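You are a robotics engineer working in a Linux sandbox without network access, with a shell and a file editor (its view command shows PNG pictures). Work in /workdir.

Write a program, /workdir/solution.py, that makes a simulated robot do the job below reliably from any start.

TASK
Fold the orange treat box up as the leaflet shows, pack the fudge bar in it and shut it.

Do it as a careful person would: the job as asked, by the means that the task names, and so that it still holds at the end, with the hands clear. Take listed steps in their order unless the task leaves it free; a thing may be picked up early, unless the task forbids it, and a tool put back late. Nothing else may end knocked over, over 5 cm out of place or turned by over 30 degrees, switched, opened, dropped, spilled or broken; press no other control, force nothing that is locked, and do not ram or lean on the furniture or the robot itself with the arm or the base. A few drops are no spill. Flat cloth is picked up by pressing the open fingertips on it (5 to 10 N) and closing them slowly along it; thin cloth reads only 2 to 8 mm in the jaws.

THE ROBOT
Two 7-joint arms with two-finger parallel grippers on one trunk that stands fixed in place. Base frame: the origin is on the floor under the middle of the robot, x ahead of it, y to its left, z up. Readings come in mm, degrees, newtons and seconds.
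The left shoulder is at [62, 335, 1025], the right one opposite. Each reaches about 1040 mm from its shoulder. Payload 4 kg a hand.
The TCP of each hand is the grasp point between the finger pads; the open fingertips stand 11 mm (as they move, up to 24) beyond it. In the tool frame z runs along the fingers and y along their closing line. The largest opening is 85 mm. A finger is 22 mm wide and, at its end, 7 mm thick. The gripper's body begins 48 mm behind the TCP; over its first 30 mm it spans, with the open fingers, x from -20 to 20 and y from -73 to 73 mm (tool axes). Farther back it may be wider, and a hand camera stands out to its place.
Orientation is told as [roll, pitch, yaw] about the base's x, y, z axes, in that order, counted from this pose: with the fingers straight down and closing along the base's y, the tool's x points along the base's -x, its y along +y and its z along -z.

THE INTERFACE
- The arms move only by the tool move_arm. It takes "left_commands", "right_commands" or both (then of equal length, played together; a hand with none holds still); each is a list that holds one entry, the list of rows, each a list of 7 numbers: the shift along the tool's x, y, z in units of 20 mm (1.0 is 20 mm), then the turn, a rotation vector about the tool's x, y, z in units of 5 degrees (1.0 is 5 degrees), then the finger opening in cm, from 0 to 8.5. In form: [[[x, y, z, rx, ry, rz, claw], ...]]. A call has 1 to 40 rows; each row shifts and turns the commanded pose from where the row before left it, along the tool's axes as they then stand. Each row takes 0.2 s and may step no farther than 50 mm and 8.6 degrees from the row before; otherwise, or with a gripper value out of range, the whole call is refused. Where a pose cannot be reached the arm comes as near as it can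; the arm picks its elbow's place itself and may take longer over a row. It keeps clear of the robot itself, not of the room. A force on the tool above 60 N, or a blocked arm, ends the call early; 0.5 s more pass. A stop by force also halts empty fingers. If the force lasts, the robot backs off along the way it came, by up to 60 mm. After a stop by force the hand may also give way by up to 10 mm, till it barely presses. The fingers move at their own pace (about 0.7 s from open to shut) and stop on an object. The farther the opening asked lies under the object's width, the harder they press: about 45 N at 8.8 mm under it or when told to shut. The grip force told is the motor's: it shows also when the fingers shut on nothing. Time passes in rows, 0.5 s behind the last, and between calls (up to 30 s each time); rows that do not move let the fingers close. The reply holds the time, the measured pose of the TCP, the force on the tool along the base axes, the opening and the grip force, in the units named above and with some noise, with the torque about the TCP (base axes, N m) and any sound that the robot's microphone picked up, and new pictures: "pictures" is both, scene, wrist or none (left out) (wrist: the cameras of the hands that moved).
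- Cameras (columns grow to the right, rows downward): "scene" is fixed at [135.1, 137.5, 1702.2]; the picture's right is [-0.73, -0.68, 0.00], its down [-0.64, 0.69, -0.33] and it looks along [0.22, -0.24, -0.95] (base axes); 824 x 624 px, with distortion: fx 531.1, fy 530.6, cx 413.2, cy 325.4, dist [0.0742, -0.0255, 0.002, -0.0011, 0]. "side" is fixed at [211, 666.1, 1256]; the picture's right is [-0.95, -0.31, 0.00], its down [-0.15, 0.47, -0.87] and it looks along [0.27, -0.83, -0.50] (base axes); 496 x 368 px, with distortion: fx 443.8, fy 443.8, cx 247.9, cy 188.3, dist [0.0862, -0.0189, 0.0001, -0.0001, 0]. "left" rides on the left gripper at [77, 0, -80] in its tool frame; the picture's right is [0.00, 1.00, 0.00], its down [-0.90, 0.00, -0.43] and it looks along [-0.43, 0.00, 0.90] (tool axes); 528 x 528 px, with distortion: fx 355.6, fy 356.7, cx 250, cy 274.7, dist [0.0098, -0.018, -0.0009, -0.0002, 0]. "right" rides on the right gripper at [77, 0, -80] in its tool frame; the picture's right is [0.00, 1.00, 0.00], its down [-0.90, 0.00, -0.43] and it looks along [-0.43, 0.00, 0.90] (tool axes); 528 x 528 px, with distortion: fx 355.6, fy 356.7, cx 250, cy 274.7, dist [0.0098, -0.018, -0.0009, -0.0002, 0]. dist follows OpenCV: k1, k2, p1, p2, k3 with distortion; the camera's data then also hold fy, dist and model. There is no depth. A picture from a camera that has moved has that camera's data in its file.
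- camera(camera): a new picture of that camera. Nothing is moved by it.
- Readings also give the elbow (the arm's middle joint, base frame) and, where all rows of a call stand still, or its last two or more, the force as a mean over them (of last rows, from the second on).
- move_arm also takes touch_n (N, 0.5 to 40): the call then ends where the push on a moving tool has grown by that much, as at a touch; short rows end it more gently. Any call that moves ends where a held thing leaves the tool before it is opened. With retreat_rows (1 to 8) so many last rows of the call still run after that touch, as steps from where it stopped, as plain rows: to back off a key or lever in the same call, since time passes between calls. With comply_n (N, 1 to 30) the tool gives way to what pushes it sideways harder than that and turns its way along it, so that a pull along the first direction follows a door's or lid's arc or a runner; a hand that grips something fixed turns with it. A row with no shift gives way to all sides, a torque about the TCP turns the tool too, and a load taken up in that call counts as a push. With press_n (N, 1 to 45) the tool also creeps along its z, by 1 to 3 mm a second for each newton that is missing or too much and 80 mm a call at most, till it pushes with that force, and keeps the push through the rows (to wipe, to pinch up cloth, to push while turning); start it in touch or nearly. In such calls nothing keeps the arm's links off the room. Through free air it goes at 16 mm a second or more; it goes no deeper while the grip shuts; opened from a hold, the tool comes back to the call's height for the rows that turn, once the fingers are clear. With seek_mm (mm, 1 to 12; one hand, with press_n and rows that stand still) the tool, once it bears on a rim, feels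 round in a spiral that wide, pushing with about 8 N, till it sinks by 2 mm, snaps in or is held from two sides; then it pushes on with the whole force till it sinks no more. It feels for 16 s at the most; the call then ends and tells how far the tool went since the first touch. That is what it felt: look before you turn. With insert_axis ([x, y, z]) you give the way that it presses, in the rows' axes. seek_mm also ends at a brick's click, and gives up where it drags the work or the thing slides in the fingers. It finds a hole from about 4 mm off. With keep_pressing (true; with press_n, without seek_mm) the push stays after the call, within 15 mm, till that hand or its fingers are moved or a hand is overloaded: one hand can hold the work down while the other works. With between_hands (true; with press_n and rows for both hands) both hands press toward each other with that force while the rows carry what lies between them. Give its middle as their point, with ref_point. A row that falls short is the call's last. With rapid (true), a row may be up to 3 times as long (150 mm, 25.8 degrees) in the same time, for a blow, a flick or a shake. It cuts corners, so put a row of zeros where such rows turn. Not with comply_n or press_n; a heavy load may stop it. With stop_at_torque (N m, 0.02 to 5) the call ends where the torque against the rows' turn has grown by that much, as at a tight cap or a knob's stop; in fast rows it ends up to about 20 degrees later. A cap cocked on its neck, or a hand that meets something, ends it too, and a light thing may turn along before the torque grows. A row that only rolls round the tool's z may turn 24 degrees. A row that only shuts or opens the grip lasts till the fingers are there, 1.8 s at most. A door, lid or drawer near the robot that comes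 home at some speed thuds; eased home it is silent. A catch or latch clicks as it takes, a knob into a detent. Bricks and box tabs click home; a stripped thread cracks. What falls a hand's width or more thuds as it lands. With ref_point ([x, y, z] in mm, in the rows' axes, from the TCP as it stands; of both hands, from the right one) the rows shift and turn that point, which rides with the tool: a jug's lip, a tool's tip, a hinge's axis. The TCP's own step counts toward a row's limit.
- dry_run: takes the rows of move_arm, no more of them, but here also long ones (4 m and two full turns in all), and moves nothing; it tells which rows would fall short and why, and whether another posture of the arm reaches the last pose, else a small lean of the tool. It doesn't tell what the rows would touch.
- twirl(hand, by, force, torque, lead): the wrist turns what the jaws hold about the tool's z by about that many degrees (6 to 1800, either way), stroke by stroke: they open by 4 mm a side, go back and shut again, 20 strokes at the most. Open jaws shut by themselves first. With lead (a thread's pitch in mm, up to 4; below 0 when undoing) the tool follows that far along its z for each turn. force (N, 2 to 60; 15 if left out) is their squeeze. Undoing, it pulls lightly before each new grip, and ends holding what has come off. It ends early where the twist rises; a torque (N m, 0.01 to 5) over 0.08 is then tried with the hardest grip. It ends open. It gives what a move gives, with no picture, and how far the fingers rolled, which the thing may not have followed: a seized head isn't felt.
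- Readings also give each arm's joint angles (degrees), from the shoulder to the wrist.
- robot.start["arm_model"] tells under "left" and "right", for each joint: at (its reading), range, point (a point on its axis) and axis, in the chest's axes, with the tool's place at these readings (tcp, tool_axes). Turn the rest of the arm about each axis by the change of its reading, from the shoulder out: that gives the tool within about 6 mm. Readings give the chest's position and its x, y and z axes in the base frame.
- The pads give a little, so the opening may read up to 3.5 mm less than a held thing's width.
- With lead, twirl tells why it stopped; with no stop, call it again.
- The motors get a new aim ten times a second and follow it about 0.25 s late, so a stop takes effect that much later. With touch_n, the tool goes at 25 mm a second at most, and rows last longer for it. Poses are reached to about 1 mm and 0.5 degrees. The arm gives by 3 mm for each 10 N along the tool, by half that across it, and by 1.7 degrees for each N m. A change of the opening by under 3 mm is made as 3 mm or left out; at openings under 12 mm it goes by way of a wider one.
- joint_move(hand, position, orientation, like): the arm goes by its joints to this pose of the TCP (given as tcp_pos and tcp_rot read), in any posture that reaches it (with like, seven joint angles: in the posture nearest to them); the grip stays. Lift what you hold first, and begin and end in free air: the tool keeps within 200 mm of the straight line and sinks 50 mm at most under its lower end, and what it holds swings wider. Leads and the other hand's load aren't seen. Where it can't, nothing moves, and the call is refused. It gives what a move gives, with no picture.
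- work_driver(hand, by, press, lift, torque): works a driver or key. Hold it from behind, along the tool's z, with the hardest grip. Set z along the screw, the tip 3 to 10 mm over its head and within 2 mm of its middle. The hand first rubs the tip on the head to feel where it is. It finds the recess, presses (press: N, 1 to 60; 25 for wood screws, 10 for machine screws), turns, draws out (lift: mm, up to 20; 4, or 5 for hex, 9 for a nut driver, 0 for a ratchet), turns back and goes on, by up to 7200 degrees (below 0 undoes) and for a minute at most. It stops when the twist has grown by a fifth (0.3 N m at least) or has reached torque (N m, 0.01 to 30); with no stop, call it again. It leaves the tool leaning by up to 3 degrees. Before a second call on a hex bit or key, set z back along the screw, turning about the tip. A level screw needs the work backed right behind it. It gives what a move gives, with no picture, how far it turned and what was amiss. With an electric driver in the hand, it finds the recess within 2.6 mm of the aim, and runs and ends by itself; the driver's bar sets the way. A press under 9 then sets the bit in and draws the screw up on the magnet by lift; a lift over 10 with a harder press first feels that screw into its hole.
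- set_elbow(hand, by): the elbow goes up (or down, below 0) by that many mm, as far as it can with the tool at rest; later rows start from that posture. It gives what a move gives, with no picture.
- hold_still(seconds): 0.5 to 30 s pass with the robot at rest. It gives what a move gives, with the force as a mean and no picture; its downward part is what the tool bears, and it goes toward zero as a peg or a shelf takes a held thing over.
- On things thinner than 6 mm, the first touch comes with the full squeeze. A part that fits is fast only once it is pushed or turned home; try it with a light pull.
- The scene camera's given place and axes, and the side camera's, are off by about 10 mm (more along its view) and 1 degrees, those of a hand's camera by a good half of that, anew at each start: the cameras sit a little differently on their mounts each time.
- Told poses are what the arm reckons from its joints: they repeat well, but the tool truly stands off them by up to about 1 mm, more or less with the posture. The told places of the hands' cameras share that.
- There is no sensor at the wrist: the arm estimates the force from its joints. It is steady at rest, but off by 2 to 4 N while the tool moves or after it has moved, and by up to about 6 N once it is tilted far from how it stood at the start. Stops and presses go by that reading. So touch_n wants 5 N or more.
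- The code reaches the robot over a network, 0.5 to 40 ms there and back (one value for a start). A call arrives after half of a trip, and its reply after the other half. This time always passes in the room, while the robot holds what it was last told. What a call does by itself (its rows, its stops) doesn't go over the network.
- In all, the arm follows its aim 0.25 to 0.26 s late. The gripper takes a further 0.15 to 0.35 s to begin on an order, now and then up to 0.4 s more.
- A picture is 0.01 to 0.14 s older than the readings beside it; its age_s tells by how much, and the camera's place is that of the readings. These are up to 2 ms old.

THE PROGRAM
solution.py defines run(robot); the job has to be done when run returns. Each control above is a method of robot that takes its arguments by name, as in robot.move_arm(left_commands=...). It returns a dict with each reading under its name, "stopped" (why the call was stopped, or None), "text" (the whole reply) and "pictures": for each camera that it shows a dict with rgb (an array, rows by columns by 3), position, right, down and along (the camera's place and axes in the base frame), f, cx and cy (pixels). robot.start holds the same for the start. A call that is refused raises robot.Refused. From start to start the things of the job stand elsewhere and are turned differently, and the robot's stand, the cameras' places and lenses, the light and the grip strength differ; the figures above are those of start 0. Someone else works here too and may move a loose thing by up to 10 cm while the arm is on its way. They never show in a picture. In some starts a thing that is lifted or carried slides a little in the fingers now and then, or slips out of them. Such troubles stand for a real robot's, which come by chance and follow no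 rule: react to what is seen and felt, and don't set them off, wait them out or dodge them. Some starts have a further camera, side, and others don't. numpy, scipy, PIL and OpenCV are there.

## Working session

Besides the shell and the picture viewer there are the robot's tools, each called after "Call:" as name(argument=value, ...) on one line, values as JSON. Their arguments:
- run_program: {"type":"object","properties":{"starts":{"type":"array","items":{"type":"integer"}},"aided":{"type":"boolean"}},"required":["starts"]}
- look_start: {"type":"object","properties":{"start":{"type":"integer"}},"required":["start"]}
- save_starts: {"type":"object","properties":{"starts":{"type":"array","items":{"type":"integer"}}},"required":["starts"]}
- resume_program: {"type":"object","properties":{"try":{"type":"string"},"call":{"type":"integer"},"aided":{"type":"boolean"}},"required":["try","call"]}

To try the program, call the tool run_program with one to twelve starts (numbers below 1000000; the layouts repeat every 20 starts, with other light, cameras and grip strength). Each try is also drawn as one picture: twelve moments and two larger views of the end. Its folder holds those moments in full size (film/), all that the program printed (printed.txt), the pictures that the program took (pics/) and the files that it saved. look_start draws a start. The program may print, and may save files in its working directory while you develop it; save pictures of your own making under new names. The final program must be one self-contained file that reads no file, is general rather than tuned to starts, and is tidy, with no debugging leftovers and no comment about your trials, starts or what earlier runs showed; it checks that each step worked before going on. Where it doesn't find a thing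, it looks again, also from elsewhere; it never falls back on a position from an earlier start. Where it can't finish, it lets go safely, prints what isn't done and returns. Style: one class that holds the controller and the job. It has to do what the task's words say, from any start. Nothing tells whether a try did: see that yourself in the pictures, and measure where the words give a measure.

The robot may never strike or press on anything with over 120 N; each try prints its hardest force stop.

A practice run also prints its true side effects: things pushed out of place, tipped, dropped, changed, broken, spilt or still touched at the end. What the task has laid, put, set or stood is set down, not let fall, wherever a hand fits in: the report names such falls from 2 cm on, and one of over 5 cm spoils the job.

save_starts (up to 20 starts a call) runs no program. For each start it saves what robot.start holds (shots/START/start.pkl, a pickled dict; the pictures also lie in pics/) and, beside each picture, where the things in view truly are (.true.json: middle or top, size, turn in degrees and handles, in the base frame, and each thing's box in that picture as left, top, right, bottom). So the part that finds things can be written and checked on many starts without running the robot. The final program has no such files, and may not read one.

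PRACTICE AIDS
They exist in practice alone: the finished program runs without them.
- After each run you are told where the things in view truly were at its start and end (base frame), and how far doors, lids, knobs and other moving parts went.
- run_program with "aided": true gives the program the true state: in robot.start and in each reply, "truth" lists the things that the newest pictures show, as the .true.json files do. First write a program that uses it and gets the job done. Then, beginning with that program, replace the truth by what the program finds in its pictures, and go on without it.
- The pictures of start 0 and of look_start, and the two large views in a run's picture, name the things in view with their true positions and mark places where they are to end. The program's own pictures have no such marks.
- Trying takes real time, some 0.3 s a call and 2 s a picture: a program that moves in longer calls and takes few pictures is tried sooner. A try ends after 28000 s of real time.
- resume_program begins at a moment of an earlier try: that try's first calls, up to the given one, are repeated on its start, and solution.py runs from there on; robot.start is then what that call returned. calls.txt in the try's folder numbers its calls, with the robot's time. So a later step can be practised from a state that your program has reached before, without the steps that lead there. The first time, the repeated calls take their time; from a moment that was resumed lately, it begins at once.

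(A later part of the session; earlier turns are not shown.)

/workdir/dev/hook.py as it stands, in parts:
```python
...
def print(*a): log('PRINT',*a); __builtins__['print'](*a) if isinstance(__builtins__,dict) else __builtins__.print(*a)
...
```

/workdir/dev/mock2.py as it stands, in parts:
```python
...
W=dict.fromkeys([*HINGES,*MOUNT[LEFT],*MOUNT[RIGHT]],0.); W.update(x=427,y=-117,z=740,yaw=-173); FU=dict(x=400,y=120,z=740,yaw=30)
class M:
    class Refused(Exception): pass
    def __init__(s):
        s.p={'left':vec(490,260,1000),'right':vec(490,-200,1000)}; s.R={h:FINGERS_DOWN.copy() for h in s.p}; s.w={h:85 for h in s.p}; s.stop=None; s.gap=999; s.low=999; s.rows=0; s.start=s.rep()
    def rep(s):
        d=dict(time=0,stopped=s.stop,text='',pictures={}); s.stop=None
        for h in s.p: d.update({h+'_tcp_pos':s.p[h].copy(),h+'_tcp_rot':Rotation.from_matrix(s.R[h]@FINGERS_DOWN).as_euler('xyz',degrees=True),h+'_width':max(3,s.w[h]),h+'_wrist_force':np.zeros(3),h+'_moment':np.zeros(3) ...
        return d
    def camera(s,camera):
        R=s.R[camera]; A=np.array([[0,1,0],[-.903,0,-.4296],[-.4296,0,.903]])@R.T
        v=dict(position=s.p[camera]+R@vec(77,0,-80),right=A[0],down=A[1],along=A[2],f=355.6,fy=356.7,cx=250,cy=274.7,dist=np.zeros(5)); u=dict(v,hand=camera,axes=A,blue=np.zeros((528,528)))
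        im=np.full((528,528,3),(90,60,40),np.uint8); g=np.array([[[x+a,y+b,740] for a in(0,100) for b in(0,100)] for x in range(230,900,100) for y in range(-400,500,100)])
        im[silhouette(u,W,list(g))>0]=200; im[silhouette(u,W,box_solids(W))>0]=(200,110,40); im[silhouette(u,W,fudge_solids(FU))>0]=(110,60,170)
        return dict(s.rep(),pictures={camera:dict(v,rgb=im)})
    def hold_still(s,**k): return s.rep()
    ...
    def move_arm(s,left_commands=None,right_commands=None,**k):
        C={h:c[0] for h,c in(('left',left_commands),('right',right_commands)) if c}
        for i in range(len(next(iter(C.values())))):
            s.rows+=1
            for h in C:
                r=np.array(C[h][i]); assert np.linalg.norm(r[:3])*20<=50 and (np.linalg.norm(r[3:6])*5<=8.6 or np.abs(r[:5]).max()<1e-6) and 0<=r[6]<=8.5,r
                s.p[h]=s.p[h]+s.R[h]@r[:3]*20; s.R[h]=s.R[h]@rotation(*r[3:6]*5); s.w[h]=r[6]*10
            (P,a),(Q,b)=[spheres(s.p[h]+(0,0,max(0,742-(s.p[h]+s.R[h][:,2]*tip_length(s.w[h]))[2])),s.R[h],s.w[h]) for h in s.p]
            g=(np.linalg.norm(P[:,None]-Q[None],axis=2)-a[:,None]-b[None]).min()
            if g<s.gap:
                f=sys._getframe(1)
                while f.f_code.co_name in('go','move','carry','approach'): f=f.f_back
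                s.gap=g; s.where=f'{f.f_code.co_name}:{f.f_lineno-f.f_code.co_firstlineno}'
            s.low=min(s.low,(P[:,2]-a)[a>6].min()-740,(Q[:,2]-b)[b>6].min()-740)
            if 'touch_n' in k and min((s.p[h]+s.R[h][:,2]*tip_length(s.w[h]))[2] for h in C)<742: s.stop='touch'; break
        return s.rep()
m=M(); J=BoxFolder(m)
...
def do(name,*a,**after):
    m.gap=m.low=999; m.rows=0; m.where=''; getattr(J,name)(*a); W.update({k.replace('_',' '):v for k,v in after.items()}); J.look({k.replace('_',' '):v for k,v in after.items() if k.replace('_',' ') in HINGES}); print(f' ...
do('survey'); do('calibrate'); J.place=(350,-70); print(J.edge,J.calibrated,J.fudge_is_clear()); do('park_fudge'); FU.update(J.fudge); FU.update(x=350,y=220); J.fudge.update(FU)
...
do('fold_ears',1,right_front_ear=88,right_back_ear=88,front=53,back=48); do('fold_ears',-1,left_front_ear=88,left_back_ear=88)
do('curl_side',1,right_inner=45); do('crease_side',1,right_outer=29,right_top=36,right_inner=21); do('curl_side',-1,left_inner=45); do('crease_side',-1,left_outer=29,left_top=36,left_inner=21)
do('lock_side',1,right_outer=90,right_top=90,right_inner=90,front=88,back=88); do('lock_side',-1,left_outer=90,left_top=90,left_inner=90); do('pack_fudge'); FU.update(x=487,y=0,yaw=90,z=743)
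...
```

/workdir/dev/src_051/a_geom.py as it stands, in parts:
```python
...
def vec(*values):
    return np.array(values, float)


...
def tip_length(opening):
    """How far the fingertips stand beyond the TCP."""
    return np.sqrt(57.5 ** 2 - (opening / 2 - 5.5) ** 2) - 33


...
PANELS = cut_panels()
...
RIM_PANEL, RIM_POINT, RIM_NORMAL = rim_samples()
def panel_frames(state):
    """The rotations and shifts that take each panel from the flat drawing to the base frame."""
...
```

Call:
resume_program(try="053_start9", call=193)

```text
start 9: the program ran to its end; ended at 618 s after 62 calls; force stops 0; side effects: treat box is still touched; picture: runs/054_start9/film.png
truly, at the start (base frame, mm): orange treat box middle [502.0, -31.0, 741.0], turned -20.0 degrees; fudge bar middle [432.0, 211.0, 751.0], turned -139.0 degrees; orange treat box inside top [504.0, -27.0, 743.0], turned -20.0 degrees; orange treat box left lid wing middle [466.0, 146.0, 741.0], turned to 0.0 degrees (shut 90.0, open 0.0); orange treat box right front ear middle [577.0, -139.0, 741.0], turned to -0.0 degrees (shut 90.0, open 0.0); orange treat box front wall middle [476.0, -103.0, 741.0], turned to 0.0 degrees (shut 90.0, open 0.0); orange treat box tuck flap middle [580.0, 179.0, 741.0], turned to -0.0 degrees (shut 90.0, open 0.0); orange treat box lid middle [555.0, 112.0, 741.0], turned to -0.0 degrees (shut 90.0, open 0.0); orange treat box right outer wall middle [608.0, -70.0, 741.0], turned to -0.0 degrees (shut 90.0, open 0.0); orange treat box right wall top middle [635.0, -79.0, 741.0], turned to 0.0 degrees (shut 90.0, open 0.0); orange treat box left back ear middle [427.0, 77.0, 741.0], turned to 0.0 degrees (shut 90.0, open 0.0); orange treat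 box right inner wall middle [660.0, -89.0, 741.0], turned to 0.0 degrees (shut 90.0, open 0.0); orange treat box back wall middle [529.0, 41.0, 741.0], turned to -0.0 degrees (shut 90.0, open 0.0); orange treat box left front ear middle [375.0, -65.0, 741.0], turned to -0.0 degrees (shut 90.0, open 0.0); orange treat box right lid wing middle [644.0, 81.0, 741.0], turned to 0.0 degrees (shut 90.0, open 0.0); orange treat box right back ear middle [629.0, 3.0, 741.0], turned to 0.0 degrees (shut 90.0, open 0.0)
truly, at the end (base frame, mm): orange treat box middle [491.0, -3.0, 741.0], turned -91.0 degrees; fudge bar middle [383.0, 248.0, 751.0], turned -180.0 degrees; orange treat box inside top [495.0, -3.0, 743.0], turned -91.0 degrees; orange treat box left front ear middle [445.0, 84.0, 774.0], turned to 87.8 degrees (shut 90.0, open 0.0); orange treat box front wall middle [425.0, -1.0, 761.0], turned to 53.6 degrees (shut 90.0, open 0.0); orange treat box left back ear middle [544.0, 83.0, 774.0], turned to 84.0 degrees (shut 90.0, open 0.0); orange treat box left outer wall middle [494.0, 110.0, 742.0], turned to 0.0 degrees (shut 90.0, open 0.0); orange treat box back wall middle [560.0, -4.0, 760.0], turned to 49.0 degrees (shut 90.0, open 0.0); orange treat box left wall top middle [494.0, 138.0, 742.0], turned to 0.6 degrees (shut 90.0, open 0.0); orange treat box right inner wall middle [489.0, -130.0, 809.0], turned to 26.8 degrees (shut 90.0, open 0.0); orange treat box right front ear middle [441.0, -87.0, 774.0], turned to 87.5 degrees (shut 90.0, open 0.0); orange treat box right back ear middle [540.0, -91.0, 774.0], turned to 84.7 degrees (shut 90.0, open 0.0); orange treat box left inner wall middle [495.0, 165.0, 742.0], turned to -0.0 degrees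 (shut 90.0, open 0.0); orange treat box right outer wall middle [489.0, -106.0, 761.0], turned to 51.4 degrees (shut 90.0, open 0.0); orange treat box lid middle [610.0, -5.0, 816.0], turned to -1.0 degrees (shut 90.0, open 0.0); orange treat box right wall top middle [489.0, -124.0, 783.0], turned to 1.1 degrees (shut 90.0, open 0.0)
truly, parts that move: orange treat box left lid wing turns from 90 (shut) to 0 (open) degrees: 0 at the start, 0 to 0.1 on the way, 0.1 at the end; orange treat box right front ear turns from 90 (shut) to 0 (open) degrees: -0 at the start, -5.3 to 172 on the way, 87.5 at the end; orange treat box front wall turns from 90 (shut) to 0 (open) degrees: 0 at the start, 0 to 137.8 on the way, 53.6 at the end; orange treat box tuck flap turns from 90 (shut) to 0 (open) degrees: -0 at the start, -0 to 2.7 on the way, 1.3 at the end; orange treat box lid turns from 90 (shut) to 0 (open) degrees: -0 at the start, -1 to 11.2 on the way, -1 at the end; orange treat box right outer wall turns from 90 (shut) to 0 (open) degrees: -0 at the start, -0 to 90.6 on the way, 51.4 at the end; orange treat box right wall top turns from 90 (shut) to 0 (open) degrees: 0 at the start, -3 to 11.5 on the way, 1.1 at the end; orange treat box left back ear turns from 90 (shut) to 0 (open) degrees: 0 at the start, -1.3 to 165.7 on the way, 84 at the end
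```

```bash
cd /workdir; dev/L "" 054
```

```text
/workdir/runs/054_start9
7 6.5/1.6@2.7 6.5/0.9@3.6 6.5/1.4@5.3 | 2.7/37.7@7.9
9 3.0/2.6@1.9 3.0/2.8@2.8 3.0/2.2@4.5 | 3.0/2.0@11.4
11 11.0/0.2@2.4 11.0/1.0@3.3 11.0/0.6@5.0 | 2.7/18.9@11.9
13 13.3/0.6@2.3 13.3/0.1@3.3 13.3/0.0@5.0 | 2.7/37.7@7.5
16 16.0/0.4@2.3 16.0/0.0@3.2 16.0/0.0@4.9 | 2.7/37.8@7.7
7 6.5/1.3@1.9 6.5/1.2@2.8 6.5/0.8@4.5 | 2.7/37.5@7.0
9 2.7/4.0@1.9 2.7/3.3@2.9 2.7/3.0@4.6 | 2.7/3.4@11.5
11 11.0/0.2@2.3 11.0/0.7@3.2 11.0/0.5@4.9 | 2.7/19.3@11.9
13 13.3/0.5@2.1 13.3/0.2@3.0 13.3/0.1@4.7 | 2.7/37.3@7.2
16 16.0/0.2@2.4 16.0/0.3@3.3 16.0/0.4@5.0 | 2.7/37.6@7.7
air 7 8.0/0.1@2.4 8.0/0.1@3.3 8.0/0.0@5.0 | 0.0/34.4@7.5
air 9 9.9/0.0@2.3 9.9/0.0@3.3 9.9/0.1@5.0 | 0.0/34.1@7.3
air 11 10.6/0.1@2.5 10.6/0.0@3.4 10.6/0.0@5.1 | 0.0/34.5@7.7
air 13 12.9/0.0@2.3 12.9/0.1@3.2 12.9/0.0@4.9 | 0.0/34.8@7.4
air 16 16.0/0.0@2.4 16.0/0.2@3.3 16.0/0.1@5.0 | 0.0/34.7@7.5
END finding the box and the fudge bar 62 calls
```

```bash
cd /workdir
python3 - <<'E'
def sub(f,a,b,n=1):
    s=open(f).read(); assert s.count(a)==n,(a,s.count(a)); open(f,'w').write(s.replace(a,b))
M='dev/mock2.py'
sub(M,"class M:","""_c={}
def cloud():
    key=tuple(W.values())
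    if key not in _c:
        pts=[];nm=[]
        for (name,(_,_,_,o)),A,t in zip(PANELS.items(),*panel_frames(W)):
            g=np.array([(x,y) for x in np.arange(o[:,0].min(),o[:,0].max(),6) for y in np.arange(o[:,1].min(),o[:,1].max(),6) if cv2.pointPolygonTest(o.astype(np.float32),(float(x),float(y)),False)>=0]).reshape(-1,2)
            g=np.vstack([g,RIM_POINT[RIM_PANEL==len(pts)][:,:2]]); pts.append(np.c_[g,0*g[:,0]]@A.T+t); nm+=[name]*len(g)
        _c[key]=np.vstack(pts),nm
    return _c[key]
BOXES={'cam':((62,-15,-118),(99,15,-83)),'mod':((0,-48,-175),(81,48,-135)),'box':((-55,-20,-122),(-30,20,-83)),'palm':((-20,-42,-100),(20,42,-48)),'body':((-37,-37,-200),(37,37,-100))}
def clear(p,R,wd):
    P,nm=cloud(); L=(P-p)@R; out=[]
    for k,(a,b) in {**BOXES,'knuck':((-17,-62-wd*.13,-95),(17,62+wd*.13,-55))}.items():
        q=np.maximum(vec(*a)-L,L-vec(*b)); d=np.linalg.norm(np.maximum(q,0),axis=1)+np.minimum(q.max(1),0)-1.4; out.append((d.min(),k,nm[d.argmin()]))
    return min(out)
def caller():
    f=sys._getframe(2)
    while f.f_code.co_name in('go','move','carry','approach'): f=f.f_back
    return f'{f.f_code.co_name}:{f.f_lineno-f.f_code.co_firstlineno}'
class M:""")
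sub(M,"            s.low=min(","""            for h in s.p:
                c=clear(s.p[h]+(0,0,max(0,742-(s.p[h]+s.R[h][:,2]*tip_length(s.w[h]))[2])),s.R[h],s.w[h])
                if c[0]<s.near.get((h,c[2]),(12,))[0]: s.near[h,c[2]]=(c[0],c[1],caller())
            s.low=min(""")
sub(M,"s.gap=999; s.low=999;","s.gap=999; s.low=999; s.near={};")
sub(M,"m.where='';","m.where=''; m.near={};")
sub(M,"""print(f'{name}{a or ""} gap {m.gap:.0f}@{m.where} low {m.low:.0f} rows {m.rows}',end=' | ')""","""(m.gap<40 or m.near or m.low<17) and print(f'{name}{a or ""} gap {m.gap:.0f}@{m.where} low {m.low:.0f}',*[f'{h[0]}:{c[1]}-{n} {c[0]:.0f}@{c[2].split(":")[1]};' for (h,n),c in m.near.items()])""")
sub(M,"right_outer=29,right_top=36,right_inner=21","right_outer=30,right_top=45,right_inner=19")
E
python3 dev/mock2.py 2>&1 | cut -c1-260; grep -nE "pick_fudge|fudge true|carry" runs/053_start9/log.txt | tail -14 | cut -c1-150
```

```text
230.0 True False
break_front_crease gap 56@break_front_crease:9 low 17 r:knuck-lid 2@7;
raise_front gap 48@raise_front:15 low 17 r:knuck-lid 2@14;
drag_tray gap 73@drag_tray:9 low 47 l:knuck-lid -16@11; l:knuck-left wing -18@13;
curl_side(1,) gap 91@curl_side:17 low 27 l:palm-left front ear 11@15;
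crease_side(1,) gap 36@crease_side:28 low 28 l:palm-left front ear 11@18;
curl_side(-1,) gap 91@curl_side:17 low 27 r:cam-right inner -4@15;
crease_side(-1,) gap 36@crease_side:28 low 28 r:cam-right inner -4@18;
lock_side(1,) gap 44@lock_side:35 low 33 r:knuck-right inner -4@41;
lock_side(-1,) gap 44@lock_side:35 low 33 r:knuck-tuck 4@24; r:knuck-right wing -2@25; l:knuck-left inner -3@41; r:knuck-lid 10@49;
pack_fudge gap 148@pack_fudge:8 low 36 l:knuck-lid 4@7;
fold_wings gap 10@fold_wings:23 low 85 l:palm-tuck 6@24; r:palm-tuck 6@24;
crease_tuck gap 31@crease_tuck:8 low 57 r:palm-tuck -21@8;
shut_lid gap 11@shut_lid:13 low 63 r:palm-tuck 8@12;
91 True

159:. 233 pick_fudge:19 L  | 
160:. 234 pick_fudge:19 L w43/6  | 
161:. 235 pick_fudge:22 L w43/6  | 
167:   fudge true [384.0, 248.0, 751.0] 90.0 t 0 est-true [2.  0.7 0. ]
232:. 336 pick_fudge:8 L F[-2 4 3]  | 
233:. 337 pick_fudge:10 L  | 
234:. 339 pick_fudge:10 L  | 
235:. 341 pick_fudge:14 L F[-1 2 3]  | 
236:. 342 pick_fudge:15 L F[-1 3 4]  |  stopped in row 6 (left hand): the force on the tool changed by as much as was asked; the commanded pose now li
241:   fudge true [315.0, 279.0, 751.0] 89.0 t 0 est-true [-1.  -2.3 -1. ]
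258:   fudge true [315.0, 279.0, 751.0] 89.0 t 0 est-true [1.  5.7 2. ]
267:   fudge true [315.0, 279.0, 751.0] 89.0 t 0 est-true [2.  4.  3.7]
275:   fudge true [315.0, 279.0, 751.0] 89.0 t 0 est-true [0.3 5.  4. ]
283:   fudge true [315.0, 279.0, 751.0] 89.0 t 0 est-true [ 3.  -0.7  5. ]
```

```bash
cd /workdir; sed -n '150,168p;228,241p' runs/053_start9/log.txt | sed -E 's/ +/ /g' | cut -c1-150; grep -hE "pick_fudge:19" runs/05[123]*/log.txt | sed -E 's/^\. [0-9]+ pick_fudge:19 L//; s/ +/ /g' | tr -d '|' | tr '\n' ';'; cat runs/053_start9/printed.txt | tail -3 | cut -c1-300
```

```text
. 220 withdraw:8 L R | 
. 223 pick_fudge:8 L | 
. 224 pick_fudge:10 L | 
. 226 pick_fudge:10 L | 
. 228 pick_fudge:14 L | 
. 229 pick_fudge:15 L F[-1 3 3] | 
. 230 pick_fudge:17 L | 
. 232 pick_fudge:19 L R | 
. 232 pick_fudge:19 L | 
. 233 pick_fudge:19 L | 
. 234 pick_fudge:19 L w43/6 | 
. 235 pick_fudge:22 L w43/6 | 
. 236 park_fudge:20 L w43/6 | 
. 237 park_fudge:21 L w43/6 | 
. 238 park_fudge:22 L | 
. 239 withdraw:8 L R | 
LOOK 243 t596 [setting the fudge bar aside] TRUE 495 24 -93 t0 ERR [0.6 0.7 0.1] rT+23 rI-22 q0.93
 fudge true [384.0, 248.0, 751.0] 90.0 t 0 est-true [2. 0.7 0. ]
. 244 drag_tray:9 L F[0 4 2] | 
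. 327 let_go:9 L e[-3 -1 -7] F[-4 3 -16] r e[-1 2 8] F[3 -2 12] | 
. 328 withdraw:8 L F[-1 4 0] R | 
LOOK 332 t828 [sliding the box] TRUE 505 -124 -77 t49 ERR [ 50.2 26.1 -20.8] F-36 B-63 lfe-19 lbe-58 lO+73 lw+47 rfe-31 rbe+35 rI-53 rw+74 q0.20
. 333 withdraw:8 L R | 
. 336 pick_fudge:8 L F[-2 4 3] | 
. 337 pick_fudge:10 L | 
. 339 pick_fudge:10 L | 
. 341 pick_fudge:14 L F[-1 2 3] | 
. 342 pick_fudge:15 L F[-1 3 4] | stopped in row 6 (left hand): the force on the tool changed by as much as was asked; the commanded pose now lies on 
PRINT While setting the fudge bar aside: a finger has landed on the fudge bar.
. 343 let_go:9 L | 
. 344 withdraw:8 L R | 
LOOK 348 t862 [setting the fudge bar aside] TRUE 505 -124 -77 t49 ERR [ 53.6 26.5 -21.5] F-47 B-63 lid-6 lfe-14 lbe-48 lO+72 lw+45 rfe-36 rbe+33 rI-62
 fudge true [315.0, 279.0, 751.0] 89.0 t 0 est-true [-1. -2.3 -1. ]
 w47/5  ; w46/4  ; w46/4  ; w46/4  ; w46/4  ; w46/4  ; w46/6  ; w46/6  ; w46/6  ; w46/4  ; w47/4  stops so far: 1, the hardest at 63 N; w46/7  ;  ;  ;  ;  ; w46/6  ; w46/5  ; w46/5  ; w46/4  ; w46/4  ; w46/7  ; w46/7  ; w46/4  ; w46/4  ; w46/5  ; w46/4  ; R  ;  ;  ; w43/6  ;While turning the blank: the box is not where it was seen.
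While sliding the box: the box is not where it was seen.
Not done: sliding the box and what follows it (it has not worked in 5 tries).
```

```bash
cd /workdir; sed -n 229,235p runs/053_start9/calls.txt; cat > solution.py <<'E'
def run(robot):
    print(robot.start['text'][:900])
E
```

```text
229 566.9 s move_arm
230 569.2 s move_arm
231 571.4 s move_arm
232 572.1 s move_arm
233 574.2 s move_arm
234 576.8 s move_arm
235 577.7 s move_arm
```

Call:
resume_program(try="053_start9", call=231)

```text
start 9: the program ran to its end; ended at 571 s after 0 calls; force stops 0; side effects: fudge bar broken; picture: runs/055_start9/film.png
truly, at the start (base frame, mm): orange treat box middle [502.0, -31.0, 741.0], turned -20.0 degrees; fudge bar middle [432.0, 211.0, 751.0], turned -139.0 degrees; orange treat box inside top [504.0, -27.0, 743.0], turned -20.0 degrees; orange treat box left lid wing middle [466.0, 146.0, 741.0], turned to 0.0 degrees (shut 90.0, open 0.0); orange treat box right front ear middle [577.0, -139.0, 741.0], turned to -0.0 degrees (shut 90.0, open 0.0); orange treat box front wall middle [476.0, -103.0, 741.0], turned to 0.0 degrees (shut 90.0, open 0.0); orange treat box tuck flap middle [580.0, 179.0, 741.0], turned to -0.0 degrees (shut 90.0, open 0.0); orange treat box lid middle [555.0, 112.0, 741.0], turned to -0.0 degrees (shut 90.0, open 0.0); orange treat box right outer wall middle [608.0, -70.0, 741.0], turned to -0.0 degrees (shut 90.0, open 0.0); orange treat box right wall top middle [635.0, -79.0, 741.0], turned to 0.0 degrees (shut 90.0, open 0.0); orange treat box left back ear middle [427.0, 77.0, 741.0], turned to 0.0 degrees (shut 90.0, open 0.0); orange treat box right inner wall middle [660.0, -89.0, 741.0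], turned to 0.0 degrees (shut 90.0, open 0.0); orange treat box back wall middle [529.0, 41.0, 741.0], turned to -0.0 degrees (shut 90.0, open 0.0); orange treat box left front ear middle [375.0, -65.0, 741.0], turned to -0.0 degrees (shut 90.0, open 0.0); orange treat box right lid wing middle [644.0, 81.0, 741.0], turned to 0.0 degrees (shut 90.0, open 0.0); orange treat box right back ear middle [629.0, 3.0, 741.0], turned to 0.0 degrees (shut 90.0, open 0.0)
truly, at the end (base frame, mm): orange treat box middle [495.0, 24.0, 741.0], turned -93.0 degrees; fudge bar middle [383.0, 247.0, 751.0], turned -179.0 degrees; orange treat box inside top [499.0, 24.0, 743.0], turned -93.0 degrees; orange treat box left inner wall middle [504.0, 192.0, 742.0], turned to 0.0 degrees (shut 90.0, open 0.0); orange treat box left wall top middle [502.0, 165.0, 742.0], turned to -0.0 degrees (shut 90.0, open 0.0); orange treat box left front ear middle [452.0, 112.0, 774.0], turned to 87.6 degrees (shut 90.0, open 0.0); orange treat box left outer wall middle [501.0, 137.0, 742.0], turned to 0.0 degrees (shut 90.0, open 0.0); orange treat box left back ear middle [550.0, 109.0, 774.0], turned to 83.9 degrees (shut 90.0, open 0.0); orange treat box front wall middle [429.0, 28.0, 761.0], turned to 53.6 degrees (shut 90.0, open 0.0); orange treat box right inner wall middle [488.0, -118.0, 792.0], turned to 31.1 degrees (shut 90.0, open 0.0); orange treat box left lid wing middle [619.0, 113.0, 818.0], turned to 0.1 degrees (shut 90.0, open 0.0); orange treat box back wall middle [564.0, 21.0, 760.0], turned to 49.6 degrees (shut 90.0, open 0.0); orange treat box right wall top middle [489.0, -110.0, 766.0], turned to 18.5 degrees (shut 90.0, open 0.0); orange treat box right front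 ear middle [443.0, -59.0, 774.0], turned to 87.4 degrees (shut 90.0, open 0.0); orange treat box right outer wall middle [490.0, -86.0, 753.0], turned to 27.2 degrees (shut 90.0, open 0.0); orange treat box lid middle [613.0, 18.0, 817.0], turned to -0.9 degrees (shut 90.0, open 0.0)
truly, parts that move: orange treat box left lid wing turns from 90 (shut) to 0 (open) degrees: 0 at the start, 0 to 0.1 on the way, 0.1 at the end; orange treat box right front ear turns from 90 (shut) to 0 (open) degrees: -0 at the start, -0 to 89.8 on the way, 87.4 at the end; orange treat box front wall turns from 90 (shut) to 0 (open) degrees: 0 at the start, 0 to 53.6 on the way, 53.6 at the end; orange treat box tuck flap turns from 90 (shut) to 0 (open) degrees: -0 at the start, -0 to 1.3 on the way, 1.3 at the end; orange treat box lid turns from 90 (shut) to 0 (open) degrees: -0 at the start, -1 to -0 on the way, -0.9 at the end; orange treat box right outer wall turns from 90 (shut) to 0 (open) degrees: -0 at the start, -0 to 90.3 on the way, 27.2 at the end; orange treat box right wall top turns from 90 (shut) to 0 (open) degrees: 0 at the start, -2.3 to 45.1 on the way, 18.5 at the end; orange treat box left back ear turns from 90 (shut) to 0 (open) degrees: 0 at the start, 0 to 84.1 on the way, 83.9 at the end
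time: 571.4
left_tcp_pos: [383.0, 246.6, 770.7]
left_tcp_rot: [0.1, 0.3, -179.3]
left_wrist_force: [2.0, 0.1, 0.7]
left_mean force: [1.83, -0.1, 1.21]
left_moment: [0.0, 0.43, -0.15]
left_width: 52.8
left_grasp_force: 1.8
left_joint angles: [-0.1, 35.1, -19.5, 127.4, 31.2, 21.8, -46.1]
left_elbow: [299.9, 335.9, 1370.0]
right_tcp_pos: [420.2, -252.2, 1020.3]
right_tcp_rot: [0.1, -12.0, 89.9]
right_wrist_force: [-1.0, 1.3, -1.2]
right_mean force: [-1.06, 1.32, -1.23]
right_moment: [-0.17, -0.37, -0.05]
right_width: 85.1
right_grasp_force: 0.1
right_joint angles: [-16.9, 10.7, -22.3, 101.8, -8.6, 67.5, -91.9]
right_elbow: [131.1, -358.0, 1438.9]
left joints allow a turn about the tool's z of: [260.0, -230.0]
chest position: [-0.1, 0.2, 1024.9]
chest axes: [[1.0, 0.0, 0.0], [0.0, 1.0, 0.0], [0.0, 0.0, 1.0]]
stopped in row 7 (left hand): the held thing left the tool; the commanded pose is no
```

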